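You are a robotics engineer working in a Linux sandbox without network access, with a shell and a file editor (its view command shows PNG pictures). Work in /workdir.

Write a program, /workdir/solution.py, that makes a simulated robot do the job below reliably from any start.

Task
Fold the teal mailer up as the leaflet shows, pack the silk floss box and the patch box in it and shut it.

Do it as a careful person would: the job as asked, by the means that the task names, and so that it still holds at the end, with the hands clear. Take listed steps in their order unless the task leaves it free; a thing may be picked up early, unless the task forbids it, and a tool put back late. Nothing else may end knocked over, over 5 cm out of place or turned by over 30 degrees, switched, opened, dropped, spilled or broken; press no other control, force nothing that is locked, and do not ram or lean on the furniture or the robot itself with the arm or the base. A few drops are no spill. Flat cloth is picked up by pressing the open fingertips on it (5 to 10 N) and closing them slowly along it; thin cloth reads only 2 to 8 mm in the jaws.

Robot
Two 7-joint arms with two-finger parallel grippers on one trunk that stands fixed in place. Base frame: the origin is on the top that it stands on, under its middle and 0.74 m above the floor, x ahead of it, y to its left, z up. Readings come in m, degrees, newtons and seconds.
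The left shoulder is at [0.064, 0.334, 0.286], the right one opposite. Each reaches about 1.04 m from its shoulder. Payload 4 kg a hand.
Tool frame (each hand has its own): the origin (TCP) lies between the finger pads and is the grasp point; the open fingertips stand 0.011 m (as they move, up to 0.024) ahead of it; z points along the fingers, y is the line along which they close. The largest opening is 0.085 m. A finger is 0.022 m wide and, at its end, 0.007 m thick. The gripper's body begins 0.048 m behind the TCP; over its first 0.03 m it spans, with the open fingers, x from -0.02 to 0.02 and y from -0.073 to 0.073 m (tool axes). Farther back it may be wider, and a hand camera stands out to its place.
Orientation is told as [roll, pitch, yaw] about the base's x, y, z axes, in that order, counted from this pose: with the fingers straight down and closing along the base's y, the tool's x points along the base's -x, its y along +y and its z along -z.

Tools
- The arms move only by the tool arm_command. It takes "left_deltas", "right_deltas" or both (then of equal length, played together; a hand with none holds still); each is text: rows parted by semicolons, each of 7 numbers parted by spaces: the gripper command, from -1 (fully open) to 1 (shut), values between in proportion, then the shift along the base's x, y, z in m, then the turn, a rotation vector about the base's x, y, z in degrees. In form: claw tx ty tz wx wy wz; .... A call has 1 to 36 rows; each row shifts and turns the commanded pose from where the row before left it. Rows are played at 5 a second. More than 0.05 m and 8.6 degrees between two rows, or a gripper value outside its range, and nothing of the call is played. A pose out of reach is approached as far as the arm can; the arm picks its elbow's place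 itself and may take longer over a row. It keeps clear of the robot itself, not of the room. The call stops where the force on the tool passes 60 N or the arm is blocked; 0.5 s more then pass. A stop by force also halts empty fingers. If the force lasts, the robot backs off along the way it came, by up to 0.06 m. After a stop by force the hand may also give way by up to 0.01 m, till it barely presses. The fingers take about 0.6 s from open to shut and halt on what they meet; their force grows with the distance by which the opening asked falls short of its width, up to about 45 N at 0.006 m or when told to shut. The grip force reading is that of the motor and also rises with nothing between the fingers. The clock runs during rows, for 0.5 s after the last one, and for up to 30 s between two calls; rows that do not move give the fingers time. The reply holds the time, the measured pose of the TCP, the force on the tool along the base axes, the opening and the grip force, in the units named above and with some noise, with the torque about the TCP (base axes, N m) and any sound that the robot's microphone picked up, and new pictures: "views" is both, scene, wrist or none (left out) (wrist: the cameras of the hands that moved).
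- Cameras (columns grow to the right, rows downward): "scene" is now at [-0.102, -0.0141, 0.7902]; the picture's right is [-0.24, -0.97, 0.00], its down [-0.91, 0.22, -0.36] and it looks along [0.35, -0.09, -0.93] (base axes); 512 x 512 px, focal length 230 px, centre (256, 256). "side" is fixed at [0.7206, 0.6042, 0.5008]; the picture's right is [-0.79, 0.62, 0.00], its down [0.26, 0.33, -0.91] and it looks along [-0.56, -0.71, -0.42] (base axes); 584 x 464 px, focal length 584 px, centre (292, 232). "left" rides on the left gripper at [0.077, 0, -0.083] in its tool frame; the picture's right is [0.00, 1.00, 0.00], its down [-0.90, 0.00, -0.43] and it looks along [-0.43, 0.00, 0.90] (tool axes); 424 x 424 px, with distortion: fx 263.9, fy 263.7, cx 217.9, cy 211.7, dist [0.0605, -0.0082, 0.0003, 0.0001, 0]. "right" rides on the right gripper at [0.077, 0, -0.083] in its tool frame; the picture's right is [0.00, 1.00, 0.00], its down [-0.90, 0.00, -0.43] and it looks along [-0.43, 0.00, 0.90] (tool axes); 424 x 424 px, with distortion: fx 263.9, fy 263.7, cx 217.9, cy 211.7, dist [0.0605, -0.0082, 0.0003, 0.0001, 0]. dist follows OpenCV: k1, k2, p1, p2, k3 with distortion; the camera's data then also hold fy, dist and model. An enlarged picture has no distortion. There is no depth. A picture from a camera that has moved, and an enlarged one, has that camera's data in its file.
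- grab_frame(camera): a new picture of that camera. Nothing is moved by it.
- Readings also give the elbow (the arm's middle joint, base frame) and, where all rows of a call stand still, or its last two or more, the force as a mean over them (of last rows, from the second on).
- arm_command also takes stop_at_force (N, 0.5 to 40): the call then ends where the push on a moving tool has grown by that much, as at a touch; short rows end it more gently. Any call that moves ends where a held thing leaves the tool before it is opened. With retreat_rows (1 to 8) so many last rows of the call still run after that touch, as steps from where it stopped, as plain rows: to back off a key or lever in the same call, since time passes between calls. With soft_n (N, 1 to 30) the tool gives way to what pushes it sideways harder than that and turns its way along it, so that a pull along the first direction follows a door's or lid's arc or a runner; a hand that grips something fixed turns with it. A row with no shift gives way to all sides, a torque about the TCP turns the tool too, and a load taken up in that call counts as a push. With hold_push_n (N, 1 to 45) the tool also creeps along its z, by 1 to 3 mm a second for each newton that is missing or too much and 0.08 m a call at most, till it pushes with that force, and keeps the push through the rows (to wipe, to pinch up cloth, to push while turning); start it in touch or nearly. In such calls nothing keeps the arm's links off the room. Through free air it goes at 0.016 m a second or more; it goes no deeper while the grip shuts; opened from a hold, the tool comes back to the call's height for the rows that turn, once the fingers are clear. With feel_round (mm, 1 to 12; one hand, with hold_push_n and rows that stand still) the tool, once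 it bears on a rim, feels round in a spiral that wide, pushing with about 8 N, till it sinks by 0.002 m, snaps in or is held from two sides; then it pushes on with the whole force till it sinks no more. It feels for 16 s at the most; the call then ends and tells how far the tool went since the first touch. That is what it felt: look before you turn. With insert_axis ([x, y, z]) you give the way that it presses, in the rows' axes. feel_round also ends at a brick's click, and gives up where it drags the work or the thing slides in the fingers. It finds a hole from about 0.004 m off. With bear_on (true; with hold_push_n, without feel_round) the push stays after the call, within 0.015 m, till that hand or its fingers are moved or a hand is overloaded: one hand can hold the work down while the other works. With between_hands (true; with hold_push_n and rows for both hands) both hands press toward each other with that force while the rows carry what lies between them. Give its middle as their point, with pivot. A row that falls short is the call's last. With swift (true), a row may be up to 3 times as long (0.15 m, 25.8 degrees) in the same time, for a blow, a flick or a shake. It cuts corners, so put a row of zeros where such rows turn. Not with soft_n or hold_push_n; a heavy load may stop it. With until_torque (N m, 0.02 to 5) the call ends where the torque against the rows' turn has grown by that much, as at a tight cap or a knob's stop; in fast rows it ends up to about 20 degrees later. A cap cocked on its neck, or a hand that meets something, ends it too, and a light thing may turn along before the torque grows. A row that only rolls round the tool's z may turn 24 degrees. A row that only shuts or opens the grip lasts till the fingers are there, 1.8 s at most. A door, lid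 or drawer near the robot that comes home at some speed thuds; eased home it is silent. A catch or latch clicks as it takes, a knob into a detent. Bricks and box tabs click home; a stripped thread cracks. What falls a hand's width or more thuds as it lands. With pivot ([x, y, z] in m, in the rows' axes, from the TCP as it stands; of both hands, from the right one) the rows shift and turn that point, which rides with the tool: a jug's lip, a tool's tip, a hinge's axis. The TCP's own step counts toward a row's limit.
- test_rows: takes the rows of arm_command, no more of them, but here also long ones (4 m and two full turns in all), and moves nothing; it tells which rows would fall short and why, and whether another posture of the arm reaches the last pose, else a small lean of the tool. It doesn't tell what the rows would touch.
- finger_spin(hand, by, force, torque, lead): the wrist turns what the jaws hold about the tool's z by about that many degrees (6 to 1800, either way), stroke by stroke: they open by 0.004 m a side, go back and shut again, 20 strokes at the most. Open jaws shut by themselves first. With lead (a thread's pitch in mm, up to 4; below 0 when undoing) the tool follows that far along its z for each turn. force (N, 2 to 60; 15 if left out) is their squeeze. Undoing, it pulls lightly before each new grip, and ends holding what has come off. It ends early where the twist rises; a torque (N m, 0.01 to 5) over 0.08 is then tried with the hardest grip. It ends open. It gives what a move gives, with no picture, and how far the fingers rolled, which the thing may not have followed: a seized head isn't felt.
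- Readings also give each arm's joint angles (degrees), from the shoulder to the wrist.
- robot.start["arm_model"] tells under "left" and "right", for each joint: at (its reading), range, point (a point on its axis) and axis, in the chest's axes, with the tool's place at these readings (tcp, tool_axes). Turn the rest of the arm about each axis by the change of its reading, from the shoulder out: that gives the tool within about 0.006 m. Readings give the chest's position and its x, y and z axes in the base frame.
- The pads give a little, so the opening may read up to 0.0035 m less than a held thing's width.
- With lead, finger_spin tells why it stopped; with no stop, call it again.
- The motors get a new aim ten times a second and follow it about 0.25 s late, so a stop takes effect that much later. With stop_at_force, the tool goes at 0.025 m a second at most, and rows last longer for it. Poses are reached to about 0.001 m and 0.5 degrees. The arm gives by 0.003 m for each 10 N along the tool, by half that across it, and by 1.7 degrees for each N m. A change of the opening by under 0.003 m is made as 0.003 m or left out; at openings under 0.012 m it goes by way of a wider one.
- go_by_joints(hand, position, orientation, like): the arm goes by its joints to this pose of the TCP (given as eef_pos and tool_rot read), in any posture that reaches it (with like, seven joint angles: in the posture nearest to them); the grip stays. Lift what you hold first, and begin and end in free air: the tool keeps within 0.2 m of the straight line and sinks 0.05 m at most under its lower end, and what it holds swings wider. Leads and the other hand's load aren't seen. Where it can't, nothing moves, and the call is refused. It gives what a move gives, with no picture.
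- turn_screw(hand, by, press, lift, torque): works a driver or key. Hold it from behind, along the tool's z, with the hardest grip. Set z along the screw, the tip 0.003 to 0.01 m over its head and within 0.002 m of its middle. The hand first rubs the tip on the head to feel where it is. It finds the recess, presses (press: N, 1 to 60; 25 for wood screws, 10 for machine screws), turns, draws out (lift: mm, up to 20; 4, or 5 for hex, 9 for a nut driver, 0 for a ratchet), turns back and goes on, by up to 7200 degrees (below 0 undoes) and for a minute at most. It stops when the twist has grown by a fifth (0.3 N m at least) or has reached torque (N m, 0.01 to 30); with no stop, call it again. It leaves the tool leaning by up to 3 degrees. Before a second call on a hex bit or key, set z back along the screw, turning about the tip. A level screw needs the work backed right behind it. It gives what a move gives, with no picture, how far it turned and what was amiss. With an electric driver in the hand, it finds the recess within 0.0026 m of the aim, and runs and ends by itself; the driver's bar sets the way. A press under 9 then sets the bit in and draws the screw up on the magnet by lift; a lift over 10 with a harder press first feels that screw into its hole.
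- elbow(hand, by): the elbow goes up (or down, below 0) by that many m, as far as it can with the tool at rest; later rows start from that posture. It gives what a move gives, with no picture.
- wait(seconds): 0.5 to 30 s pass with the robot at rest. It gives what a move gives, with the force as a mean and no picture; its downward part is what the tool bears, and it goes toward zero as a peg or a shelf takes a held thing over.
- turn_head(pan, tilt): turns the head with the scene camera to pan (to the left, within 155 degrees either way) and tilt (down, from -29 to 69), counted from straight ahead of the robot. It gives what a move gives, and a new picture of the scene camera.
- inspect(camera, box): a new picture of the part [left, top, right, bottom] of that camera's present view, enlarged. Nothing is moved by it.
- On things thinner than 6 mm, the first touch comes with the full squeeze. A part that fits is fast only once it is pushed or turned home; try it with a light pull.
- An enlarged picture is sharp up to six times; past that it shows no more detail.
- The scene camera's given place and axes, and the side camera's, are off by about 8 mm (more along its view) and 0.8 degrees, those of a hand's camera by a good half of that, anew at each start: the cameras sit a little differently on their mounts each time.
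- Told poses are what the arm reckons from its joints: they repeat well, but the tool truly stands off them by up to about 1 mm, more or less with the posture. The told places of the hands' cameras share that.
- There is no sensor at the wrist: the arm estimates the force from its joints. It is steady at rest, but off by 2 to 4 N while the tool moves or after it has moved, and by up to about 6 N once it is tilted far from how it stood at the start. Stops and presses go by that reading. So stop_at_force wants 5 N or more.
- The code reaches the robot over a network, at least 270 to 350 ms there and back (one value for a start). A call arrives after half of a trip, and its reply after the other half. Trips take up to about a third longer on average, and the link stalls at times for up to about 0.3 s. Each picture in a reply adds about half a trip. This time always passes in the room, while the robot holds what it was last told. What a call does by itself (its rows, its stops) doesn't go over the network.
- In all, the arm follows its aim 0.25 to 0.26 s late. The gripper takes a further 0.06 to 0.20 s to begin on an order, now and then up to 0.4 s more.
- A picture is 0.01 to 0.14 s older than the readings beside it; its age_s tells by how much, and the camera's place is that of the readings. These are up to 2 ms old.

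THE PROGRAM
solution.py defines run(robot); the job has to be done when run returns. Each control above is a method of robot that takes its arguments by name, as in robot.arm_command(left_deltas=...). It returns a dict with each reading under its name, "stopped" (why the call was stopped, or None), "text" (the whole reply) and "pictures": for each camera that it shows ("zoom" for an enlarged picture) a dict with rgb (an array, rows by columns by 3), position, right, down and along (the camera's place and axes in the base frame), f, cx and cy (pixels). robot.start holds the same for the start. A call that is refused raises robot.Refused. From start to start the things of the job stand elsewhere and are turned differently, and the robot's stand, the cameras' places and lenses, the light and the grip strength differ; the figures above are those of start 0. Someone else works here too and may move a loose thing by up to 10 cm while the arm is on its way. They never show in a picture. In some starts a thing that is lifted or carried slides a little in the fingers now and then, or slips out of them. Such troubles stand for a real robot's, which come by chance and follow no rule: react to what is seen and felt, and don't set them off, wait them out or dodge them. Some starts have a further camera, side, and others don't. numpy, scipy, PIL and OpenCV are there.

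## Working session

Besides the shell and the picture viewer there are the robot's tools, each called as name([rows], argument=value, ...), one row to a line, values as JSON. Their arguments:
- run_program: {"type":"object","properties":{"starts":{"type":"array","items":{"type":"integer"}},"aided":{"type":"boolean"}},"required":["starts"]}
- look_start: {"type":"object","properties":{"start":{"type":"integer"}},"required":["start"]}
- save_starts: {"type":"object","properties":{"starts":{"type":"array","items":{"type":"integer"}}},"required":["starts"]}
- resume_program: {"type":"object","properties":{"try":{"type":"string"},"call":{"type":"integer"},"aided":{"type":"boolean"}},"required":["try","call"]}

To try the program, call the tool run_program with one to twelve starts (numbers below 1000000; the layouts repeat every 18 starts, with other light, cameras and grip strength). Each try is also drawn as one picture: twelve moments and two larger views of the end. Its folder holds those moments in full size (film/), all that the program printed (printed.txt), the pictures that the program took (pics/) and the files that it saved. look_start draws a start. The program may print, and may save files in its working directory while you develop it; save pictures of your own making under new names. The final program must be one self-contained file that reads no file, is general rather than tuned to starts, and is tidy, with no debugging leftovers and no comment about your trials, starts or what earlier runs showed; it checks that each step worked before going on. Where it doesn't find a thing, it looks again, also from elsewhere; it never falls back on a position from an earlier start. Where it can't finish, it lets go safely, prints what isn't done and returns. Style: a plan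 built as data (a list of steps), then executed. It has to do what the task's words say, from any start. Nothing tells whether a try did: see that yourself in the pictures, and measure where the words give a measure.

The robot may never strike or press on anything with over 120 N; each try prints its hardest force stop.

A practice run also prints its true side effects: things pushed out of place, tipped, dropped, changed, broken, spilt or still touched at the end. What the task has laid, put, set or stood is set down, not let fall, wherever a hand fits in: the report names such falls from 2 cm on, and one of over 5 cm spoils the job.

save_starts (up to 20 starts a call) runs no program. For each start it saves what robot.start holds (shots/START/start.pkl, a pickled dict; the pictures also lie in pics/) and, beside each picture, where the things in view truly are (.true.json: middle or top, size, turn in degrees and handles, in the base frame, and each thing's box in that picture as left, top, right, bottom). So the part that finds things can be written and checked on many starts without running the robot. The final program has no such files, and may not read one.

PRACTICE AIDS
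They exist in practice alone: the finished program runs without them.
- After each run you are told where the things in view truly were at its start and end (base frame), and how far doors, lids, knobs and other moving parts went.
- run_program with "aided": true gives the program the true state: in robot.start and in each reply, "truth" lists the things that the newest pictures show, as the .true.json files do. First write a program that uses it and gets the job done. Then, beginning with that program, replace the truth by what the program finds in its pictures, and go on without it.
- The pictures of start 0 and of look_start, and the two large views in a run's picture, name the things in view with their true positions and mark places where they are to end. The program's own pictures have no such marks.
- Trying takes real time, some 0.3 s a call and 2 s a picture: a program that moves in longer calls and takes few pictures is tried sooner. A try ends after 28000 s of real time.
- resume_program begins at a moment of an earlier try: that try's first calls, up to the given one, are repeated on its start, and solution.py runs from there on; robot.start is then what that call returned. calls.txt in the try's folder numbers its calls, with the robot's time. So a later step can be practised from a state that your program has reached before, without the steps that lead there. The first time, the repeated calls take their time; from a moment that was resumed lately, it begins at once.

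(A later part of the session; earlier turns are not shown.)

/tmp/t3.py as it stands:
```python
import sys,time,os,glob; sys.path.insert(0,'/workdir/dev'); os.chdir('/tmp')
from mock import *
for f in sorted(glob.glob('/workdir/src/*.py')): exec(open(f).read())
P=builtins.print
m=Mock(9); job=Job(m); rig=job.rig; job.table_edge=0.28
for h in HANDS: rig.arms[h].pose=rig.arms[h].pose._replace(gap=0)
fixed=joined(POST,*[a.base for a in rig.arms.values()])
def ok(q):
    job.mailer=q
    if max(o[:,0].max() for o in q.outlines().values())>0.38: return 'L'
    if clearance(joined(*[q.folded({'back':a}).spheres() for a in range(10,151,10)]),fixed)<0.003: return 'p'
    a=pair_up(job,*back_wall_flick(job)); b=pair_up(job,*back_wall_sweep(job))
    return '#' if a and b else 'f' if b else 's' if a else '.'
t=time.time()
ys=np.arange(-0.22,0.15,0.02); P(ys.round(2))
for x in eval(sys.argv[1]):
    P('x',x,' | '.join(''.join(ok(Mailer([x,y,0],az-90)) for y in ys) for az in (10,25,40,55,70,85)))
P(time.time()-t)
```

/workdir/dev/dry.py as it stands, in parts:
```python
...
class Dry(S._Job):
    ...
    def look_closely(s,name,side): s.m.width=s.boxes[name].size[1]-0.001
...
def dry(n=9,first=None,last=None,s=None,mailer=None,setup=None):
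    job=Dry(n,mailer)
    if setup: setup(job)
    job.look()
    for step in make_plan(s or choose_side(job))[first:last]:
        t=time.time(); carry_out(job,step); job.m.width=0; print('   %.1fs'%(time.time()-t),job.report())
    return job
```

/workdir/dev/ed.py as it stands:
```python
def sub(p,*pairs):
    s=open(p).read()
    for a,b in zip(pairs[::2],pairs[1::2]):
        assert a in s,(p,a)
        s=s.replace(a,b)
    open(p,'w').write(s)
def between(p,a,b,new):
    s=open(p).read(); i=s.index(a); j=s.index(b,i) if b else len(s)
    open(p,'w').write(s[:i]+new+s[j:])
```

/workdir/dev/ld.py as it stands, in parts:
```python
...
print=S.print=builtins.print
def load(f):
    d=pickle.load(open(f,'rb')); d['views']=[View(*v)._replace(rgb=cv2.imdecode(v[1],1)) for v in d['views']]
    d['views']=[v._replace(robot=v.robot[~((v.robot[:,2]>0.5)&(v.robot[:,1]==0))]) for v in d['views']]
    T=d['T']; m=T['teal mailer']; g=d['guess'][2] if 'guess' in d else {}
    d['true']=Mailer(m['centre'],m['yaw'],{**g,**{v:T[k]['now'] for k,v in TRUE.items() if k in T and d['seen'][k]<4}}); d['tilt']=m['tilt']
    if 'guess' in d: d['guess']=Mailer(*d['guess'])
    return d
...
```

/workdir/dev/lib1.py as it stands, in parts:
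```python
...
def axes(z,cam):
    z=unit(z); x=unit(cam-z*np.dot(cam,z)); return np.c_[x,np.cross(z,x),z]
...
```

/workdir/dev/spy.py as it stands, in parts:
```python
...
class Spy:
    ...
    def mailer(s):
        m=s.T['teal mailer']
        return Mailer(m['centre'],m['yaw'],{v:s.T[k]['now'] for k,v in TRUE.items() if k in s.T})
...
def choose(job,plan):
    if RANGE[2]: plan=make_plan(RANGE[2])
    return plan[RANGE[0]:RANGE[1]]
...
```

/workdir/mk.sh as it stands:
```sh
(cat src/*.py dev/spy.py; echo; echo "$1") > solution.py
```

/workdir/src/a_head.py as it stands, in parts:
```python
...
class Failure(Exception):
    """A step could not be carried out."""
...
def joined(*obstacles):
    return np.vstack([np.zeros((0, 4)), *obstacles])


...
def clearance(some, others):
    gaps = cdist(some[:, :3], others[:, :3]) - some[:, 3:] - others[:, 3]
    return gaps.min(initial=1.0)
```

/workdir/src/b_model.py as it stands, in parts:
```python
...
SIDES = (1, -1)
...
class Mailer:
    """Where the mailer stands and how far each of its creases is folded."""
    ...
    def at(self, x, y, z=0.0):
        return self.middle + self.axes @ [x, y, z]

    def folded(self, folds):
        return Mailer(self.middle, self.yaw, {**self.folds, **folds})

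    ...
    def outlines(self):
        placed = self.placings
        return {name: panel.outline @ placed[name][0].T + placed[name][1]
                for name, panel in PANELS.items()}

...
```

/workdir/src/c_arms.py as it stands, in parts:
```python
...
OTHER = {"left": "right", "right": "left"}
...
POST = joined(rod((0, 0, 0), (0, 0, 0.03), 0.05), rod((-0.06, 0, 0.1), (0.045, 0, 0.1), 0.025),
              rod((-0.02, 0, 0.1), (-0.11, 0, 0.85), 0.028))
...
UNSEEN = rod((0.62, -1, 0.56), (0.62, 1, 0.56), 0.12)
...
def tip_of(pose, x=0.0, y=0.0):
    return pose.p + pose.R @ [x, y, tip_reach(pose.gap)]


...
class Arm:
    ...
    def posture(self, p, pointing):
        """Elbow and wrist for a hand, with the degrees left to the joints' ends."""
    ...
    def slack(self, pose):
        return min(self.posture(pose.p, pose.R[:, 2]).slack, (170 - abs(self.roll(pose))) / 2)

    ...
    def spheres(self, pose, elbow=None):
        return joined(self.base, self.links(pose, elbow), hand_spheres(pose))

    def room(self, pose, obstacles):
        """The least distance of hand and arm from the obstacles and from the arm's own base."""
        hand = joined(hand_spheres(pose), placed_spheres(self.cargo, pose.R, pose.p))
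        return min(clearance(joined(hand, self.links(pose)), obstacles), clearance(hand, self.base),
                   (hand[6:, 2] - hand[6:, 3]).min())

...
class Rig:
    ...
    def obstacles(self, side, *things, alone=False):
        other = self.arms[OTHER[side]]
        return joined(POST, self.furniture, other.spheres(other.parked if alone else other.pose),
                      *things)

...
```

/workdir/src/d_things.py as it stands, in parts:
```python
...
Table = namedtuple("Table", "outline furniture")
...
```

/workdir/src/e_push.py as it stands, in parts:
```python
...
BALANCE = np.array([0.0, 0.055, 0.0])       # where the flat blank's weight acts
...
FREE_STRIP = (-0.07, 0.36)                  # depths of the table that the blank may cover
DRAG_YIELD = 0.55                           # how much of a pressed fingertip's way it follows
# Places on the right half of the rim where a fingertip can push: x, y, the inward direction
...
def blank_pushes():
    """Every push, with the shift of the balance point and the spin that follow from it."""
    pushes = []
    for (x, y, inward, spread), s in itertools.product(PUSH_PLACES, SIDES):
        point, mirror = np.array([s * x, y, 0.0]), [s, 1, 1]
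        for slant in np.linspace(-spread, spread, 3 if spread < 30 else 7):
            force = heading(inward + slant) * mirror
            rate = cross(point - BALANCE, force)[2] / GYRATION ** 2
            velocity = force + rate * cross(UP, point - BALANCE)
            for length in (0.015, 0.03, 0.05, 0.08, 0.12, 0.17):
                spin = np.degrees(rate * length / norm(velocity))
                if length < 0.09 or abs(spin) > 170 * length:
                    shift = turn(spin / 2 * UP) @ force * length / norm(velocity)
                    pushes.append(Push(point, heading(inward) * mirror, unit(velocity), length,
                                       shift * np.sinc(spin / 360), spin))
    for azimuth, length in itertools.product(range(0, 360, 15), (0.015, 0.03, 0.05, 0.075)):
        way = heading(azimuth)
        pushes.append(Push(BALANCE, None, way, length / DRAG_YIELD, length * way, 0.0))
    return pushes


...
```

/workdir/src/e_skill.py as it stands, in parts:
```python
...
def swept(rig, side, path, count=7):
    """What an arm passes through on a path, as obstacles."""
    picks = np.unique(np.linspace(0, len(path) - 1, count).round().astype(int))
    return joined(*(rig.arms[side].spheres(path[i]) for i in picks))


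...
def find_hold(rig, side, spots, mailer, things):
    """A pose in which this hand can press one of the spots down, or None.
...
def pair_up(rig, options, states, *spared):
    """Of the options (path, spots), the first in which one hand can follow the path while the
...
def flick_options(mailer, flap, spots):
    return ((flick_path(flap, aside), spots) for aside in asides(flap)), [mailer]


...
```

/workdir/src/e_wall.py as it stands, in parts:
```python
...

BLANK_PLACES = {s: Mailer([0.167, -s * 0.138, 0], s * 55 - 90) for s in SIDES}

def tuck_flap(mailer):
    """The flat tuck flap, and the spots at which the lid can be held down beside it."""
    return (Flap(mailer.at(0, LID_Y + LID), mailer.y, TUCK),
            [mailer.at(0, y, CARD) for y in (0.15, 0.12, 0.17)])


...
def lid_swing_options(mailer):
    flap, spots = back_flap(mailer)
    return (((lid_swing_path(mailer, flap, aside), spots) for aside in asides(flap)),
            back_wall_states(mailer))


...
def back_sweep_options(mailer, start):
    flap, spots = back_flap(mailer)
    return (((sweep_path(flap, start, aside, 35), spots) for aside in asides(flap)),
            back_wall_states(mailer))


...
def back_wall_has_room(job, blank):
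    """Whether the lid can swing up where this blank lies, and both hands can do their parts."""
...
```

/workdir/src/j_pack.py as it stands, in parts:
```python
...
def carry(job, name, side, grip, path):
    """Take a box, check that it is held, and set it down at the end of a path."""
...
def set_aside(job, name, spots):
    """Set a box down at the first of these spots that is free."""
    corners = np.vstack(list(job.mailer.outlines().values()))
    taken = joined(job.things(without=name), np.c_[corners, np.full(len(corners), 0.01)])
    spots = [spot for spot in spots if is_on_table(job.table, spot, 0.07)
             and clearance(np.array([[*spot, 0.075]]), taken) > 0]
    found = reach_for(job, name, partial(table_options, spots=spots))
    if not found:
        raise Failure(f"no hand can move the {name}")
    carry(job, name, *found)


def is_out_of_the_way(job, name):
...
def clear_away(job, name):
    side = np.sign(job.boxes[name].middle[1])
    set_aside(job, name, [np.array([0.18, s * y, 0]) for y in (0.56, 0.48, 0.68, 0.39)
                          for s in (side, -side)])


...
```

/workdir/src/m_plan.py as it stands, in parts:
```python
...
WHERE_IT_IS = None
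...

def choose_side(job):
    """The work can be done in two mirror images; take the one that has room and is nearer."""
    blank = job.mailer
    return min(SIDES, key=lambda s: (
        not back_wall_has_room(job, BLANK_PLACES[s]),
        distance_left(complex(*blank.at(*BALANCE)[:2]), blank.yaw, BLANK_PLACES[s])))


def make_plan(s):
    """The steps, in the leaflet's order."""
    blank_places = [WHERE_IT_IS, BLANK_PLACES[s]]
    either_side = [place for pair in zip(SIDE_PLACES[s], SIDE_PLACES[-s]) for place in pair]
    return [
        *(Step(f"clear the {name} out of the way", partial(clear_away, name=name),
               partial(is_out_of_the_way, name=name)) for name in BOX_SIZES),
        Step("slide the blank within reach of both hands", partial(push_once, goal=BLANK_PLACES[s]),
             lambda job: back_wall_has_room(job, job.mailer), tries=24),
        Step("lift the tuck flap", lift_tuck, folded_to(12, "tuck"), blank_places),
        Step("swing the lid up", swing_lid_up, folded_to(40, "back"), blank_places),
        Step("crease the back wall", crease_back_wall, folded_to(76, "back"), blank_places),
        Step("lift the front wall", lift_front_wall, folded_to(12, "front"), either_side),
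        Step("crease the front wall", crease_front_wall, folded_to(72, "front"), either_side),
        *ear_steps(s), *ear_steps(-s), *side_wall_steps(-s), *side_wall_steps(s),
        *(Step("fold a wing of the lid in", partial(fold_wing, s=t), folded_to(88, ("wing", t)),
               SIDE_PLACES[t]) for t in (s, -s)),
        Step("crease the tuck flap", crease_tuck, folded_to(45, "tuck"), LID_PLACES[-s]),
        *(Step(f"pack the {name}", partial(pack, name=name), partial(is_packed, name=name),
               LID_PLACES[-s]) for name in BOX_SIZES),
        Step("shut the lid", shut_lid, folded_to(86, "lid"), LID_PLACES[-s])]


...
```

```bash
cd /workdir && grep "PUSH\|done:\|surveyed" runs/088_start30/log.txt | cut -c1-130 | awk '{if($1=="PUSH") printf "PUSH %s %s %s %s dir %s %s len %s -> %s %s %s\n",$2,$3,$4,$5,$6,$7,$8,$14,$15,$16; else print}' | head -40
```

```text
[27 67s] surveyed:  | [ 0.162 -0.068] -120 err [0.7 0.1] 0.6  
[43 120s] done:  | [ 0.162 -0.068] -120 err [0.6 0.2] 0.6  
[62 159s] done:  | [ 0.162 -0.068] -120 err [ 0.6 -0.2] 0.7  
PUSH left False 0.1227 0.0487 dir -0.159 -0.987 len 0.17 -> 0.153 0.0 
[74 196s] done:  | [0.144 0.003] -153 err [ 0.2 -0.3] 0.4  
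PUSH left True 0.0 0.055 dir -0.5 -0.866 len 0.136 -> 0.148 0.078 -153
[83 216s] done:  | [0.144 0.085] -150 err [-0.1 -1.8] 0.5  
PUSH left True 0.0 0.055 dir -0.707 -0.707 len 0.091 -> 0.157 0.133 -150
[92 235s] done: i+=5 fe-=-4 | [0.16  0.149] -150 err [-0.1 -1.5] -0.1  
PUSH left False 0.067 0.215 dir -0.933 0.36 len 0.015 -> 0.162 0.149 -147
[101 256s] done: i+=5 fe-=-4 | [0.163 0.151] -147 err [-0.5 -1.8] -0.1  
PUSH right False -0.03 -0.1035 dir 0.493 0.87 len 0.015 -> 0.165 0.137 -1
[113 291s] done: i+=6 fe-=-4 | [0.17  0.135] -148 err [-0.1 -1.5] 0.3  
PUSH left False -0.183 0.0424 dir 0.147 -0.989 len 0.015 -> 0.164 0.137 -1
[122 310s] done: i+=7 fe-=-5 | [0.164 0.138] -144 err [-0.4 -1.7] 0.5  
PUSH right False -0.183 -0.0424 dir -0.218 0.976 len 0.015 -> 0.167 0.135 
[134 342s] done: i+=7 fe-=-5 | [0.169 0.134] -148 err [-0.1 -1.5] 0.1  
PUSH left False -0.03 0.2455 dir -0.776 -0.631 len 0.015 -> 0.164 0.14 -1
[143 362s] done: i+=7 fe-=-5 | [0.163 0.141] -146 err [ 0.2 -2. ] -0.0  
PUSH left True 0.0 0.055 dir 0.5 0.866 len 0.027 -> 0.164 0.126 -146
[152 380s] done: i+=7 fe-=-5 | [0.163 0.119] -145 err [-0.2 -2. ] 0.8  
PUSH left False 0.1 0.178 dir -0.554 -0.833 len 0.015 -> 0.164 0.134 -145
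[161 401s] done: i+=6 fe-=-5 | [0.162 0.135] -146 err [ 0.3 -1.5] -0.0  
PUSH left True 0.0 0.055 dir -0.707 -0.707 len 0.027 -> 0.165 0.149 -146
[170 419s] done: i+=5 fe-=-5 | [0.167 0.153] -146 err [-0.8 -1.8] 0.6  
PUSH left True 0.0 0.055 dir 0.707 0.707 len 0.027 -> 0.164 0.139 -146
[179 440s] done: t+=6 i+=5 fe-=-5 | [0.162 0.132] -146 err [ 0.1 -1.1] 0.1  
PUSH left True 0.0 0.055 dir -0.707 -0.707 len 0.027 -> 0.165 0.147 -146
[188 456s] done: t+=4 i+=4 fe-=-5 | [0.168 0.151] -146 err [-0.4 -1.7] 0.8  
PUSH left True 0.0 0.055 dir 0.707 0.707 len 0.027 -> 0.165 0.137 -146
[197 472s] done: t+=6 i+=6 fe-=-4 | [0.163 0.13 ] -146 err [-0.4 -1.3] -0.1  
PUSH left True 0.0 0.055 dir -0.707 -0.707 len 0.027 -> 0.165 0.144 -146
[206 488s] done: t+=6 fe-=-4 i-=5 | [0.168 0.15 ] -146 err [-0.7 -2.2] 0.6  
PUSH right False -0.1227 -0.0487 dir 0.967 0.254 len 0.015 -> 0.161 0.137 
[219 527s] done: t+=8 fe-=-5 i-=5 | [0.158 0.127] -146 err [-0.6 -1.7] 0.4  
PUSH left True 0.0 0.055 dir -0.866 -0.5 len 0.027 -> 0.165 0.141 -146
[228 545s] done: t+=6 fe-=-5 i-=5 | [0.167 0.145] -145 err [-0.7 -1.4] 0.6  
PUSH left True 0.0 0.055 dir 0.866 0.5 len 0.027 -> 0.161 0.131 -145
[237 561s] done: t+=6 i+=6 fe-=-5 i-=5 | [0.158 0.124] -146 err [ 0.3 -1.6] 0.4  
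PUSH left True 0.0 0.055 dir -0.866 -0.5 len 0.027 -> 0.165 0.138 -146
```

```bash
cd /workdir && cat dev/t3.py | head -30; cat dev/ld.py dev/mock.py | head -70; python3 - <<'E'
import pickle,numpy as np
np.set_printoptions(precision=3,suppress=True,linewidth=200)
for r in (28,30,32):
    o,f=pickle.load(open(f'runs/088_start{r}/table.pkl','rb'))
    print(r,o[:,0].T); print(f[f[:,2]<0.01][:,:2].T)
E
```

```text
from dry import *
import contextlib,io
n,s=int(sys.argv[1]),int(sys.argv[2])
job=Dry(n); job.boxes={}
if len(sys.argv)>3:
    l=job.robot.T['mailer leaflet']; ax=heading(l['yaw']); nz=cross(UP,ax); nz*=np.sign(nz[0]); c=flat(l['centre'])-0.0965*nz
    job.rig.furniture=joined(UNSEEN,*(rod(p+0.02*X,p+[0.115,0,0.26],0.022)[::2] for p in c+np.arange(-0.21,0.211,0.02)[:,None]*ax))
class Found(Exception): pass
def hd(job,side,hold): raise Found()
_pu=S.pair_up
def pu(rig,options,states,*sp):
    cnt=[0]
    def g():
        for o in options: cnt[0]+=1; yield o
    r=_pu(rig,g(),states,*sp)
    if r and V:
        side,path,hold=r; a=rig.arms[side]; h=rig.arms[OTHER[side]]
        print('     ',name,'opt',cnt[0],side,'slack %.0f'%min(map(a.slack,path)),'room %.3f'%min(a.room(p,rig.obstacles(side,alone=True)) for p in path),'| hold slack %.0f lean %.0f hands %.3f card %.3f'%(h.slack(hold),np.degrees(np.arccos(-hold.R[2,2])),h.room(hold,swept(rig,side,path)),clearance(hand_spheres(hold)[2:3],joined(*(s.spheres() for s in states)))),(job.mailer.axes.T@(tip_of(hold)-job.mailer.middle)).round(3))
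    return r
S.pair_up=pu; import os; V=os.environ.get('V')
S.hold_down=hd; S.print=lambda *a:None
B={'back':90,'tuck':25}; F={**B,'front':85,**{(e,t):-22 for e in('front ear','back ear') for t in SIDES}}; E={**F,**{(e,t):86 for e in('front ear','back ear') for t in SIDES}}
W={**E,**side_folds(-s,90,90,90)}
tests=[('fl',lift_front_wall,B),('fc',crease_front_wall,{**B,'front':24}),('be',partial(fold_ear,name=('back ear',s)),F),('fe',partial(fold_ear,name=('front ear',s)),F),
 ('in',partial(lift_inner_wall,s=s),E),('st',partial(crease_strip,s=s),{**E,('inner',s):24}),('st2',partial(crease_strip,s=s),{**W,('inner',s):24}),('ro',partial(roll_side_wall,s=s),{**E,**side_folds(s,50,55,28)}),('ro2',partial(roll_side_wall,s=s),{**W,**side_folds(s,50,55,28)}),('wi',partial(fold_wing,s=s),{**W,**side_folds(s,90,90,90)})]
if os.environ.get('T'): tests=[t for t in tests if t[0] in os.environ['T'].split()]
for x,y,a in eval(sys.stdin.read()):
    out=[]
    for name,f,folds in tests:
        job.mailer=Mailer([x,-s*y,0],90-s*a,folds)
import sys,glob,pickle; sys.path.insert(0,'.'); sys.path.insert(0,'dev')
import solution as S, builtins
from solution import *
print=S.print=builtins.print
def load(f):
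    d=pickle.load(open(f,'rb')); d['views']=[View(*v)._replace(rgb=cv2.imdecode(v[1],1)) for v in d['views']]
    d['views']=[v._replace(robot=v.robot[~((v.robot[:,2]>0.5)&(v.robot[:,1]==0))]) for v in d['views']]
    T=d['T']; m=T['teal mailer']; g=d['guess'][2] if 'guess' in d else {}
    d['true']=Mailer(m['centre'],m['yaw'],{**g,**{v:T[k]['now'] for k,v in TRUE.items() if k in T and d['seen'][k]<4}}); d['tilt']=m['tilt']
    if 'guess' in d: d['guess']=Mailer(*d['guess'])
    return d
def sheet(ims,cols,S=None,name='v/a.png'):
    ims=[cv2.resize(im,(S,int(S*im.shape[0]/im.shape[1])),interpolation=cv2.INTER_AREA) if S else im for im in ims]
    while len(ims)%cols: ims.append(ims[0]*0)
    cv2.imwrite(name,np.vstack([np.hstack(ims[i:i+cols]) for i in range(0,len(ims),cols)])[...,::-1])
def overlay(views,m,boxes=()):
    ims=[]
    for v,dr in zip(views,draw_mailer(views,m)):
        e=mailer_evidence(v,m,boxes); im=np.dstack([dr,e.seen,e.seen]); im[e.hidden>0]//=2; im[e.hidden>0,2]+=90; ims.append(im)
    return ims
def fixed(f):
    d=load(f); err=pickle.load(open(f.rsplit('/',1)[0]+'/err.pkl','rb'))
    if d.get('errors') is None: d['views']=[corrected(v,err[v.camera]) for v in d['views']]
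    return d
import pickle,glob,json,numpy as np
from scipy.spatial.transform import Rotation as Rot
class Mock:
    class Refused(Exception): pass
    def __init__(s,n):
        s.start=pickle.load(open(f'/workdir/shots/{n}/start.pkl','rb')); T={}
        for f in glob.glob(f'/workdir/shots/{n}/pics/*.true.json'):
            for t in json.load(open(f))['things']: T[t['name']]=t
        s.Refused=Mock.Refused; s.start['truth']=list(T.values()); s.r=dict(s.start); s.r['text']=''; s.r['truth']=[]; s.hook=None
    def arm_command(s,views=None,**k):
        for h in('left','right'):
            if h+'_deltas' not in k: continue
            a=np.array([[float(v) for v in r.split()] for r in k[h+'_deltas'].split(';')])
            assert len(a)<=36 and np.linalg.norm(a[:,1:4],axis=1).max()<=0.05 and np.linalg.norm(a[:,4:],axis=1).max()<=8.6 and abs(a[:,0]).max()<=1
            for r in a:
                s.r[h+'_eef_pos']=s.r[h+'_eef_pos']+r[1:4]; s.r[h+'_finger_gap']=(1-r[0])*0.0425 if not (0.008>getattr(s,'width',0)-(1-r[0])*0.0425>0) else s.width
                s.r[h+'_tool_rot']=(Rot.from_rotvec(r[4:],degrees=True)*Rot.from_euler('xyz',s.r[h+'_tool_rot'],degrees=True)).as_euler('xyz',degrees=True)
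                if s.hook: s.hook(h)
            s.r['time']+=0.2*len(a)+0.85
        return dict(s.r)
    def inspect(s,**k): return dict(s.r)
    def grab_frame(s,**k): return dict(s.r)
def audit(job,m,G):
    rig=job.rig; worst={'slack':(99,),'room':(99,)}
    def pose(h): return G['Pose'](np.array(m.r[h+'_eef_pos']),Rot.from_euler('xyz',m.r[h+'_tool_rot'],degrees=True).as_matrix()@G['POINTING_DOWN'],m.r[h+'_finger_gap'])
    def hook(h):
        a=rig.arms[h]; p=pose(h); j=list(m.r[h+'_joint angles']); j[6]=a.sign*a.roll(p); m.r[h+'_joint angles']=j
        worst['slack']=min(worst['slack'],(round(a.slack(p),1),h,job.robot.n,tuple(p.p.round(3).tolist())))
        worst['room']=min(worst['room'],(round(float(a.room(p,rig.obstacles(h))),3),h,job.robot.n,tuple(p.p.round(3).tolist())))
    m.hook=hook
    def report():
        r=str(worst).replace('np.float64',''); worst.update(slack=(99,),room=(99,)); return r
    return report
28 [[ 0.34   0.335  0.33   0.32  -0.17  -0.3   -0.3   -0.24  -0.23  -0.175  0.025  0.115  0.145  0.175  0.18   0.34 ]
 [-0.49   0.035  0.42   0.425  0.43   0.43  -0.145 -0.79  -0.795 -0.82  -0.91  -0.95  -0.955 -0.955 -0.95  -0.71 ]]
[]
30 [[ 0.66   0.65   0.62  -0.07  -0.075 -0.075 -0.07  -0.065 -0.035  0.005  0.045  0.445  0.57   0.66 ]
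 [-0.54   0.51   0.61   0.61   0.605  0.485 -0.54  -0.76  -0.765 -0.77  -0.77  -0.765 -0.76  -0.755]]
[[ 0.515  0.51   0.515  0.515  0.515  0.515  0.515  0.495  0.49   0.465  0.445  0.445  0.445  0.445  0.445  0.445  0.45   0.45   0.45   0.45   0.45   0.45   0.46   0.46   0.46   0.46   0.46   0.46
   0.46   0.465]
 [-0.66  -0.64  -0.62  -0.6   -0.58  -0.56  -0.54  -0.52  -0.5   -0.3   -0.28  -0.26  -0.24  -0.22  -0.2   -0.18  -0.16  -0.14  -0.12  -0.1   -0.08  -0.06  -0.04  -0.02   0.02   0.04   0.06   0.08
   0.1    0.12 ]]
32 [[ 0.66   0.655  0.64   0.625 -0.07  -0.075 -0.075  0.01   0.025  0.645  0.66 ]
 [-0.49   0.285  0.5    0.615  0.615  0.595 -0.735 -0.765 -0.77  -0.77  -0.765]]
[[ 0.515  0.515  0.51   0.515  0.515  0.46   0.45   0.45   0.445  0.445  0.445  0.445  0.445  0.44   0.445  0.44   0.44   0.44   0.44   0.44   0.435  0.435  0.435]
 [-0.56  -0.54  -0.52  -0.5   -0.42  -0.4   -0.38  -0.36  -0.26  -0.24  -0.22  -0.2   -0.18  -0.16  -0.14  -0.12  -0.1   -0.08  -0.06  -0.04  -0.02  -0.     0.02 ]]
```

```bash
cd /workdir && cat > dev/t6.py <<'E'
from dry import *
import pickle
run,n=sys.argv[1],int(sys.argv[2])
job=Dry(n); job.boxes={}
job.table=Table(*pickle.load(open(f'runs/{run}/table.pkl','rb'))); rig=job.rig; rig.furniture=joined(UNSEEN,job.table.furniture)
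def why(blank):
    fixed = joined(POST, rig.furniture, *(arm.base for arm in rig.arms.values()))
    swing = joined(*(blank.folded({"back": angle}).spheres() for angle in range(10, 151, 10)))
    if clearance(swing,fixed)<=0.004: return 'c'
    if max(outline[:, 0].max() for outline in blank.outlines().values()) >= 0.38: return 'x'
    for k,o in zip('fsb',(flick_options(blank, *tuck_flap(blank)), lid_swing_options(blank),back_sweep_options(blank, 55))):
        if not pair_up(rig,*o): return k
    return '.'
for s in eval(sys.argv[3]):
  for a in (65,60,55,50,45):
    print(s,a,'  '.join(''.join(why(Mailer([x,-s*y,0],s*a-90)) for y in (0.10,0.12,0.14,0.16,0.18)) for x in (0.145,0.155,0.165,0.175)),flush=True)
E
export OMP_NUM_THREADS=1 OPENBLAS_NUM_THREADS=1; (time python3 dev/t6.py 088_start30 12 "[1]" > v/o1.txt) 2>&1 | grep real & python3 dev/t6.py 088_start30 12 "[-1]" > v/o2.txt; wait; cat v/o1.txt v/o2.txt
```

```text
real	2m25.452s
1 65 ccc.c  csssc  sssss  sssss
1 60 cc..c  c...c  sssss  sssss
1 55 c...c  c...c  sssss  sssss
1 50 c...c  c...c  .....  sssss
1 45 c...c  c...c  ....c  xxxxx
-1 65 ccc.c  csssc  sssss  sssss
-1 60 cc..c  c...c  sssss  sssss
-1 55 c...c  c...c  sssss  sssss
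-1 50 c...c  c...c  .....  sssss
-1 45 c...c  c...c  ss...  xxxxx
```

```bash
cd /workdir && sed -i 's/for a in (65,60,55,50,45)/for a in (58,52,46,40)/; s/(0.10,0.12,0.14,0.16,0.18)/(0.11,0.125,0.14,0.155,0.17)/; s/(0.145,0.155,0.165,0.175)/(0.135,0.145,0.155,0.165)/' dev/t6.py; export OMP_NUM_THREADS=1 OPENBLAS_NUM_THREADS=1; (python3 dev/t6.py 087_start8 8 "[1]" > v/o1.txt;  python3 dev/t6.py 088_start22 4 "[1]" >> v/o1.txt) & (python3 dev/t6.py 087_start15 15 "[-1]" > v/o2.txt;  python3 dev/t6.py 087_start8 8 "[-1]" >> v/o2.txt); wait; cat v/o1.txt v/o2.txt
```

```text
1 58 cc..c  c....  .....  sssss
1 52 cc..c  c...c  s....  ssss.
1 46 css.c  csssc  sssss  fssss
1 40 csscc  cfssc  ffffc  xxxxx
1 58 cc..c  c....  .....  sssss
1 52 cc..c  c...c  .....  .....
1 46 c...c  c...c  .....  .....
1 40 c...c  c...c  ....c  xxxxx
-1 58 cc..c  c....  .....  sssss
-1 52 cc..c  c...c  ss...  ssss.
-1 46 css.c  csssc  sssss  fssss
-1 40 csssc  csssc  ffssc  xxxxx
-1 58 cc..c  cssss  sssss  sssss
-1 52 cc..c  c...c  sssss  sssss
-1 46 c...c  c...c  .....  .....
-1 40 c..cc  c...c  ....c  xxxxx
```

```bash
cd /workdir && for d in runs/08[2578]_start*; do echo "$(basename $d) $(grep -B3 '^== lift the tuck' $d/log.txt | grep 'done:' | head -1 | sed 's/.*|//; s/err.*//') -> $(grep -A6 '^== swing the lid' $d/log.txt | grep 'done:' | head -1 | sed 's/.*done://; s/err.*//')"; done; grep "PUSH\|done:\|surveyed" runs/088_start32/log.txt | awk '{if($1=="PUSH") printf "PUSH %s %s %s %s dir %s %s len %s -> %s %s %s\n",$2,$3,$4,$5,$6,$7,$8,$14,$15,$16; else {sub(/.*\|/,""); sub(/err.*/,""); print}}' | head -38 | paste - - 
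```

```text
082_start0  [0.168 0.141] -141  ->  back=60 tuck=29 fe-=-5 | [0.167 0.143] -141 
082_start1  [0.159 0.125] -145  ->  back=61 tuck=26 | [0.156 0.128] -145 
082_start3  -> 
082_start5  [ 0.16  -0.137] -33  ->  back=63 tuck=24 fe+=-5 i-=-5 | [ 0.159 -0.139] -33 
085_start19  [0.147 0.124] -143  ->  back=60 tuck=25 t-=-5 | [0.142 0.128] -144 
085_start2  [0.151 0.142] -155  -> 
085_start21  [0.166 0.11 ] -148  ->  back=60 tuck=26 | [0.164 0.112] -148 
085_start7  [ 0.153 -0.12 ] -28  ->  back=64 tuck=27 | [ 0.151 -0.124] -28 
087_start15  [0.157 0.14 ] -143  ->  back=61 tuck=27 | [0.154 0.141] -143 
087_start2  [0.136 0.153] -145  -> 
087_start21  [0.158 0.143] -144  ->  back=61 tuck=25 i-=-4 | [0.157 0.145] -144 
087_start8  [0.156 0.134] -134  ->  back=61 tuck=29 | [0.153 0.136] -134 
088_start22  [0.156 0.134] -143  ->  back=60 tuck=25 | [0.154 0.137] -143 
088_start24  [0.153 0.117] -152  ->  back=61 tuck=28 | [0.151 0.122] -152 
088_start27  [0.16  0.135] -146  -> 
088_start28  -> 
088_start29  [ 0.159 -0.139] -35  ->  back=61 tuck=25 | [ 0.156 -0.142] -35 
088_start30  -> 
088_start31  [0.147 0.142] -153  ->  back=61 tuck=26 | [0.146 0.145] -154 
088_start32  [0.163 0.14 ] -145  ->  back=60 tuck=25 | [0.162 0.143] -145 
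088_start34  [0.157 0.14 ] -144  ->  back=61 tuck=28 t+=-5 i-=5 | [0.155 0.143] -144 
088_start35  [ 0.161 -0.122] -39  ->  back=61 tuck=28 | [ 0.159 -0.124] -39 
 [0.204 0.041] -176 	 [0.204 0.041] -176 
 [0.204 0.041] -177 	PUSH left False -0.1 0.178 dir -0.42 -0.907 len 0.17 -> 0.14 0.117 -143
 [0.144 0.107] -154 	PUSH left False 0.1193 0.158 dir -0.97 0.244 len 0.05 -> 0.161 0.125 -145
 [0.161 0.122] -144 	PUSH left True 0.0 0.055 dir -0.707 -0.707 len 0.027 -> 0.164 0.137 -144
 [0.166 0.143] -145 	PUSH left True 0.0 0.055 dir 0.866 0.5 len 0.027 -> 0.16 0.129 -145
 [0.158 0.125] -145 	PUSH left True 0.0 0.055 dir -0.866 -0.5 len 0.027 -> 0.164 0.139 -145
 [0.167 0.143] -145 	PUSH left True 0.0 0.055 dir 0.866 0.5 len 0.027 -> 0.16 0.13 -145
 [0.158 0.124] -145 	PUSH left True 0.0 0.055 dir -0.866 -0.5 len 0.027 -> 0.164 0.138 -145
 [0.167 0.143] -144 	PUSH right False -0.2007 0.024 dir 0.862 0.506 len 0.015 -> 0.159 0.133 -145
 [0.156 0.133] -145 	PUSH left True 0.0 0.055 dir -0.966 -0.259 len 0.027 -> 0.165 0.144 -145
 [0.167 0.147] -144 	PUSH left True 0.0 0.055 dir 0.866 0.5 len 0.027 -> 0.161 0.134 -144
 [0.159 0.126] -145 	PUSH left True 0.0 0.055 dir -0.707 -0.707 len 0.027 -> 0.162 0.141 -145
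 [0.164 0.145] -145 	PUSH left True 0.0 0.055 dir 0.707 0.707 len 0.027 -> 0.161 0.13 -145
 [0.16  0.125] -145 	PUSH left True 0.0 0.055 dir -0.707 -0.707 len 0.027 -> 0.162 0.14 -145
 [0.164 0.143] -145 	PUSH left True 0.0 0.055 dir 0.707 0.707 len 0.027 -> 0.162 0.128 -145
 [0.159 0.122] -144 	PUSH left True 0.0 0.055 dir -0.707 -0.707 len 0.027 -> 0.162 0.137 -144
 [0.164 0.142] -145 	PUSH right False -0.183 -0.0424 dir -0.218 0.976 len 0.015 -> 0.168 0.138 -148
 [0.169 0.138] -148 	PUSH left False -0.183 0.0424 dir 0.047 -0.999 len 0.015 -> 0.164 0.14 -145
 [0.163 0.14 ] -145 	 [0.162 0.142] -145 
```

```bash
cd /workdir && cat > dev/t7.py <<'E'
from dry import *
import pickle
for run,n,pl in (('088_start30',12,(0.167,0.138,-145)),('087_start8',8,(0.155,0.14,-145)),('087_start8',8,(0.145,-0.14,-44)),('088_start22',4,(0.165,-0.14,-32))):
    job=Dry(n); job.boxes={}
    job.table=Table(*pickle.load(open(f'runs/{run}/table.pkl','rb'))); rig=job.rig; rig.furniture=joined(UNSEEN,job.table.furniture)
    blank=Mailer([*pl[:2],0],pl[2]); opts,states=lid_swing_options(blank); print(run,pl)
    for path,spots in opts:
        side='right' if pl[1]>0 else 'left'; a=rig.arms[side]
        sl=[a.slack(p) for p in path]; rm=[a.room(p,rig.obstacles(side,alone=True)) for p in path]; rf=[a.room(p,rig.furniture) for p in path]
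        panels = joined(*(state.spheres() for state in states)); things = joined(panels[panels[:, 2] > spots[0][2] + 0.002], swept(rig, side, path))
        h=find_hold(rig,OTHER[side],spots,states[0],things); po=a.posture(path[np.argmin(sl)].p,path[np.argmin(sl)].R[:,2])
        print('  slack %.0f @%d (bend %.0f cock %.0f) room %.3f @%d furn %.3f'%(min(sl),np.argmin(sl),po.bend,po.cock,min(rm),np.argmin(rm),min(rf)),h and (blank.axes.T@(tip_of(h)-blank.middle),h.R[:,2].round(2)))
E
python3 dev/t7.py
```

```text
088_start30 (0.167, 0.138, -145)
  slack 20 @2 (bend 123 cock 32) room 0.031 @1 furn 0.031 None
  slack 35 @2 (bend 110 cock 47) room 0.007 @1 furn 0.007 None
  slack 37 @16 (bend 79 cock 70) room -0.031 @1 furn -0.031 None
  slack 4 @16 (bend 114 cock 16) room 0.047 @1 furn 0.047 None
  slack 27 @11 (bend 77 cock 90) room -0.067 @1 furn -0.067 None
087_start8 (0.155, 0.14, -145)
  slack 19 @2 (bend 125 cock 31) room 0.051 @1 furn 0.051 None
  slack 33 @2 (bend 112 cock 45) room 0.047 @1 furn 0.047 None
  slack 36 @16 (bend 80 cock 69) room 0.019 @2 furn 0.019 None
  slack 3 @16 (bend 114 cock 15) room 0.047 @1 furn 0.047 None
  slack 29 @11 (bend 79 cock 88) room -0.038 @2 furn -0.038 None
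087_start8 (0.145, -0.14, -44)
  slack 26 @2 (bend 115 cock 38) room -0.019 @1 furn -0.019 (array([ 0.1596, -0.0267,  0.0067]), array([-0.27,  0.14, -0.95]))
  slack 39 @16 (bend 91 cock 56) room -0.035 @1 furn -0.035 (array([ 0.1596, -0.0267,  0.0067]), array([-0.27,  0.14, -0.95]))
  slack 35 @10 (bend 84 cock 82) room -0.038 @1 furn -0.038 (array([ 0.1596, -0.0267,  0.0067]), array([-0.27,  0.14, -0.95]))
  slack 7 @16 (bend 115 cock 19) room -0.007 @1 furn -0.007 (array([ 0.1596, -0.0267,  0.0067]), array([-0.27,  0.14, -0.95]))
  slack 23 @11 (bend 72 cock 94) room -0.067 @1 furn -0.067 (array([ 0.1661, -0.0165,  0.0061]), array([-0.24,  0.37, -0.9 ]))
088_start22 (0.165, -0.14, -32)
  slack 18 @2 (bend 127 cock 30) room 0.051 @1 furn 0.051 None
  slack 31 @2 (bend 114 cock 44) room 0.047 @1 furn 0.047 None
  slack 36 @16 (bend 80 cock 69) room 0.038 @1 furn 0.038 None
  slack 2 @16 (bend 114 cock 14) room 0.047 @1 furn 0.047 None
  slack 30 @11 (bend 80 cock 87) room 0.029 @1 furn 0.029 None
```

```bash
cd /workdir && python3 - <<'E'
import sys; sys.path.insert(0,'dev')
from ed import *
sub('src/e_push.py','DRAG_YIELD = 0.55 ','DRAG_YIELD = 0.7  ','(0.015, 0.03, 0.05, 0.075)):','(0.01, 0.02, 0.035, 0.055, 0.08)):')
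sub('src/e_wall.py','BLANK_PLACES = {s: Mailer([0.167, -s * 0.138, 0], s * 55 - 90) for s in SIDES}',
'''BLANK_PLACES = [Mailer([x, -s * 0.14, 0], s * slant - 90)
                for x, slant in ((0.149, 53), (0.141, 55), (0.157, 50)) for s in SIDES]''')
between('src/m_plan.py','def choose_side','    either_side =','''def choose_place(job):
    """The work can be done in two mirror images; take the one that has room and is nearer."""
    balance = complex(*job.mailer.at(*BALANCE)[:2])
    for pair in zip(BLANK_PLACES[::2], BLANK_PLACES[1::2]):
        for place in sorted(pair, key=partial(distance_left, balance, job.mailer.yaw)):
            if back_wall_has_room(job, place):
                return place
    raise Failure("the table has no room to fold the mailer in")


def make_plan(blank_place):
    """The steps, in the leaflet's order."""
    s, blank_places = 1 if blank_place.middle[1] < 0 else -1, [WHERE_IT_IS, blank_place]
''')
sub('src/m_plan.py','goal=BLANK_PLACES[s]','goal=blank_place','choose_side(job)','choose_place(job)')
sub('dev/spy.py','make_plan(RANGE[2])','make_plan(BLANK_PLACES[RANGE[2]<0])')
sub('dev/dry.py','make_plan(s or choose_side(job))','make_plan(BLANK_PLACES[s<0] if s else choose_place(job))')
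sub('src/j_pack.py','''    set_aside(job, name, [np.array([0.18, s * y, 0]) for y in (0.56, 0.48, 0.68, 0.39)
                          for s in (side, -side)])''','''    set_aside(job, name, [np.array([x, s * y, 0]) for x in (0.18, 0.25, 0.05)
                          for y in (0.56, 0.48, 0.68, 0.39, 0.78) for s in (side, -side)])''',
'''        raise Failure(f"no hand can move the {name}")
    carry(job, name, *found)
''','''        raise Failure(f"no hand can move the {name}")
    carry(job, name, *found)
    job.look_closely(name, found[0])
''')
E
grep -n "   box.*[1-9][0-9.]*))$" runs/08[578]*/log.txt | grep -v ", 0))$" | head; for r in 088_start31 088_start34 088_start35 085_start19; do grep -B4 -A6 "^trouble" runs/$r/log.txt | grep -v "ELBOW\|RAISED\|UNTW\|done:\|fits" | sed 's/np.float64//g;s/array//g' | cut -c1-150; done
```

```text
== clear the silk floss box out of the way 31
   box 3 s 1 (([ 0.138, -0.145,  0.008]), (([-0.6,  0.8,  0. ]), (-0.5), 0))
box silk floss box right [-0.19 -0.07 -0.98] [-0.19  0.09 -0.98] [ 0.2023 -0.49    0.0078]
   ! 37 ['stopped in row 16 (right hand): the held thing left the tool; the commanded pose is now the measured one']
trouble with the step 'clear the silk floss box out of the way': the right hand was stopped: stopped in row 16 (right hand): the held thing left the t
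   box 5 s 3 None
   box 6 s 3 (([ 0.192, -0.473,  0.008]), (([-0.3, -2.7,  0. ]), (5.7), 0))
== slide the blank within reach of both hands 47
== pack the patch box 542
   box 47 p 1 (([0.206, 0.371, 0.008]), (([ 1.9,  1.8, -0. ]), (-0.4), 0))
box patch box right [-0.04  0.2  -0.98] [-0.07 -0.14 -0.99] [0.1978 0.0738 0.0303]
trouble with the step 'pack the patch box': the patch box is not in the hand
   box 49 p 3 (([0.192, 0.335, 0.008]), (([-2. ,  0.5,  0. ]), (0.3), 0))
== pack the patch box 556
   box 50 p 1 (([0.195, 0.336, 0.008]), (([1.2, 2.1, 0. ]), (-0.2), 0))
box patch box right [-0.04  0.2  -0.98] [-0.07 -0.14 -0.99] [0.1977 0.0739 0.0303]
   box 45 p 1 (([ 0.113, -0.399,  0.008]), (([-2.5,  3.2, -0. ]), (0.3), 0))
box patch box right [ 0.05  0.53 -0.85] [-0.3   0.43 -0.85] [0.2083 0.1494 0.0113]
   ! 530 ['stopped in row 11 (right hand): the held thing left the tool; the commanded pose is now the measured one']
trouble with the step 'pack the patch box': the right hand was stopped: stopped in row 11 (right hand): the held thing left the tool; the commanded po
   box 47 p 3 None
   box 48 p 3 (([ 0.328, -0.387,  0.008]), (([-1.7, -0.3,  0. ]), (-1.7), 0))
== pack the patch box 540
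   box 49 p 1 (([ 0.33 , -0.387,  0.008]), (([-0.4, -0.2, -0. ]), (-0.1), 0))
box patch box left [ 0.06 -0.2  -0.98] [ 0.08 -0.13 -0.99] [ 0.1809 -0.0469  0.0303]
   ! 547 ['heard: thud', 'stopped in row 8 (left hand): the held thing left the tool; the commanded pose is now the measured one']
trouble with the step 'pack the patch box': the left hand was stopped: stopped in row 8 (left hand): the held thing left the tool; the commanded pose 
   box 51 p 3 (([ 0.262, -0.196,  0.008]), (([-2.1,  0.2,  0. ]), (0.1), 0))
== pack the patch box 555
   box 52 p 1 (([ 0.265, -0.2  ,  0.008]), (([ 0.8, -4.2, -0. ]), (-0.5), 0))
== pack the silk floss box 476
   box 38 s 1 (([ 0.138, -0.557,  0.008]), (([-0.4, -0.4, -0. ]), (0.3), 0))
box silk floss box right [-0.2  -0.07 -0.98] [-0.02 -0.03 -1.  ] [0.2044 0.081  0.0245]
   ! 482 ['stopped in row 5 (right hand): the held thing left the tool; the commanded pose is now the measured one']
trouble with the step 'pack the silk floss box': the right hand was stopped: stopped in row 5 (right hand): the held thing left the tool; the commande
   box 40 s 3 None
   box 41 s 3 (([ 0.147, -0.557,  0.008]), (([-1.1, -2.9,  0. ]), (5.4), 0))
== pack the silk floss box 492
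```

```bash
cd /workdir && grep -h "   held" runs/08[578]*/log.txt | sed 's/np.float64//g;s/array//g' | awk -F'true' '{split($1,a,"["); print a[2] a[3] $2}' | sed 's/\[0. 0. 0.\]//; s/0. 0. 0.\]//' | tr -s ' ' | awk '{ if ($0 ~ /[3-9]\.[0-9]|[0-9][0-9]\./) print }' | head -20; python3 - <<'E'
import pickle,numpy as np,glob,cv2
for f in sorted(glob.glob('runs/08[2578]_*/table.pkl')):
    o,fu=pickle.load(open(f,'rb'))
    xs=np.arange(0.1,0.8,0.005); ys=np.arange(0,1.2,0.005)
    print(f[5:-10],[round(float(max([x for x in xs if cv2.pointPolygonTest(o,(float(x),y),False)>=0],default=0)),3) for y in (-0.5,0,0.4)],[round(float(max([y for y in ys if cv2.pointPolygonTest(o,(0.18,float(s*y)),False)>=0],default=0)),2) for s in (1,-1)])
E
```

```text
 4.9 -0. -5. ] -0. -1. 0.] 1.0 (([ 2.3, -0.1, -0.1]), 10, 10)
 5.9 -0. 4.7] -0. -5. 0.] 0.97 (([-0.6, 0.3, -0.4]), 3, 3)
 2.9 -0. -3.1] -0. 1. -0.] 1.0 (([-0.2, -0.8, 0.4]), 0, 0)
 1.9 -0. -3.8] 0. -0. -0.] 0.99 (([-0.4, 0.8, 0.2]), 10, 10)
 5.6 -0. 2.5] -0. -3. 0.] 0.93 (([ 1.5, -0.2, -0.1]), 0, 0)
62.1 0. 4.4] -0. -14. 0.] 0.91 (([64.6, -6.6, -0.5]), 3, 3)
15.9 -0. 12.5] 0. -10. 0.] 0.92 (([ 2.2, 0.1, -0.1]), 3, 3)
15.7 -0. 11.7] 0. -10. -0.] 0.91 (([ 1.8, -0.7, -1.8]), 3, 3)
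16.4 0. 13.4] 0. -11. 0.] 0.92 (([ 0.3, 0.5, -1.1]), 3, 3)
17.6 0. 14. ] -0. -12. 0.] 0.92 (([ 2.5, -0. , -0.4]), 3, 3)
-0.6 -0. -3.4] -0. 0. 0.] 0.98 (([ 2.5, -1.3, 0.2]), 0, 0)
-0. -0. -0.] 0.95 (([-4.5, -0.1, 0.4]), 0, 0)
 0.8 -0. 0. ] 0.94 (([ 3.7, -0.5, -1.3]), 0, 0)
-1. -0. -0.] 0.97 (([ 0.8, 0.2, -3.6]), 7, 0)
-3.2 -0. 0. ] 0.87 (([-1.5, 0.7, -2.6]), 5, 3)
082_start0 [0.335, 0.33, 0.33] [0.62, 0.74]
082_start1 [0.335, 0.335, 0.335] [0.52, 0.85]
082_start3 [0.65, 0.655, 0.66] [0.42, 0.85]
082_start5 [0.0, 0.65, 0.64] [0.82, 0.46]
085_start19 [0.33, 0.33, 0.33] [0.52, 0.83]
085_start2 [0.33, 0.33, 0.33] [0.71, 0.65]
085_start21 [0.65, 0.65, 0.645] [0.42, 0.96]
085_start7 [0.655, 0.655, 0.65] [0.52, 0.86]
087_start15 [0.65, 0.65, 0.655] [0.42, 0.96]
087_start2 [0.335, 0.33, 0.33] [0.71, 0.65]
087_start21 [0.65, 0.65, 0.645] [0.42, 0.96]
087_start8 [0.655, 0.65, 0.63] [0.82, 0.57]
088_start22 [0.335, 0.335, 0.33] [0.62, 0.73]
088_start24 [0.335, 0.335, 0.33] [0.8, 0.56]
088_start27 [0.335, 0.335, 0.33] [0.81, 0.56]
088_start28 [0.34, 0.335, 0.33] [0.42, 0.95]
088_start29 [0.335, 0.335, 0.33] [0.79, 0.56]
088_start30 [0.655, 0.65, 0.65] [0.61, 0.77]
088_start31 [0.335, 0.335, 0.335] [0.8, 0.55]
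088_start32 [0.66, 0.655, 0.645] [0.61, 0.77]
088_start34 [0.28, 0.28, 0.28] [0.83, 0.5]
088_start35 [0.655, 0.64, 0.63] [0.52, 0.86]
```

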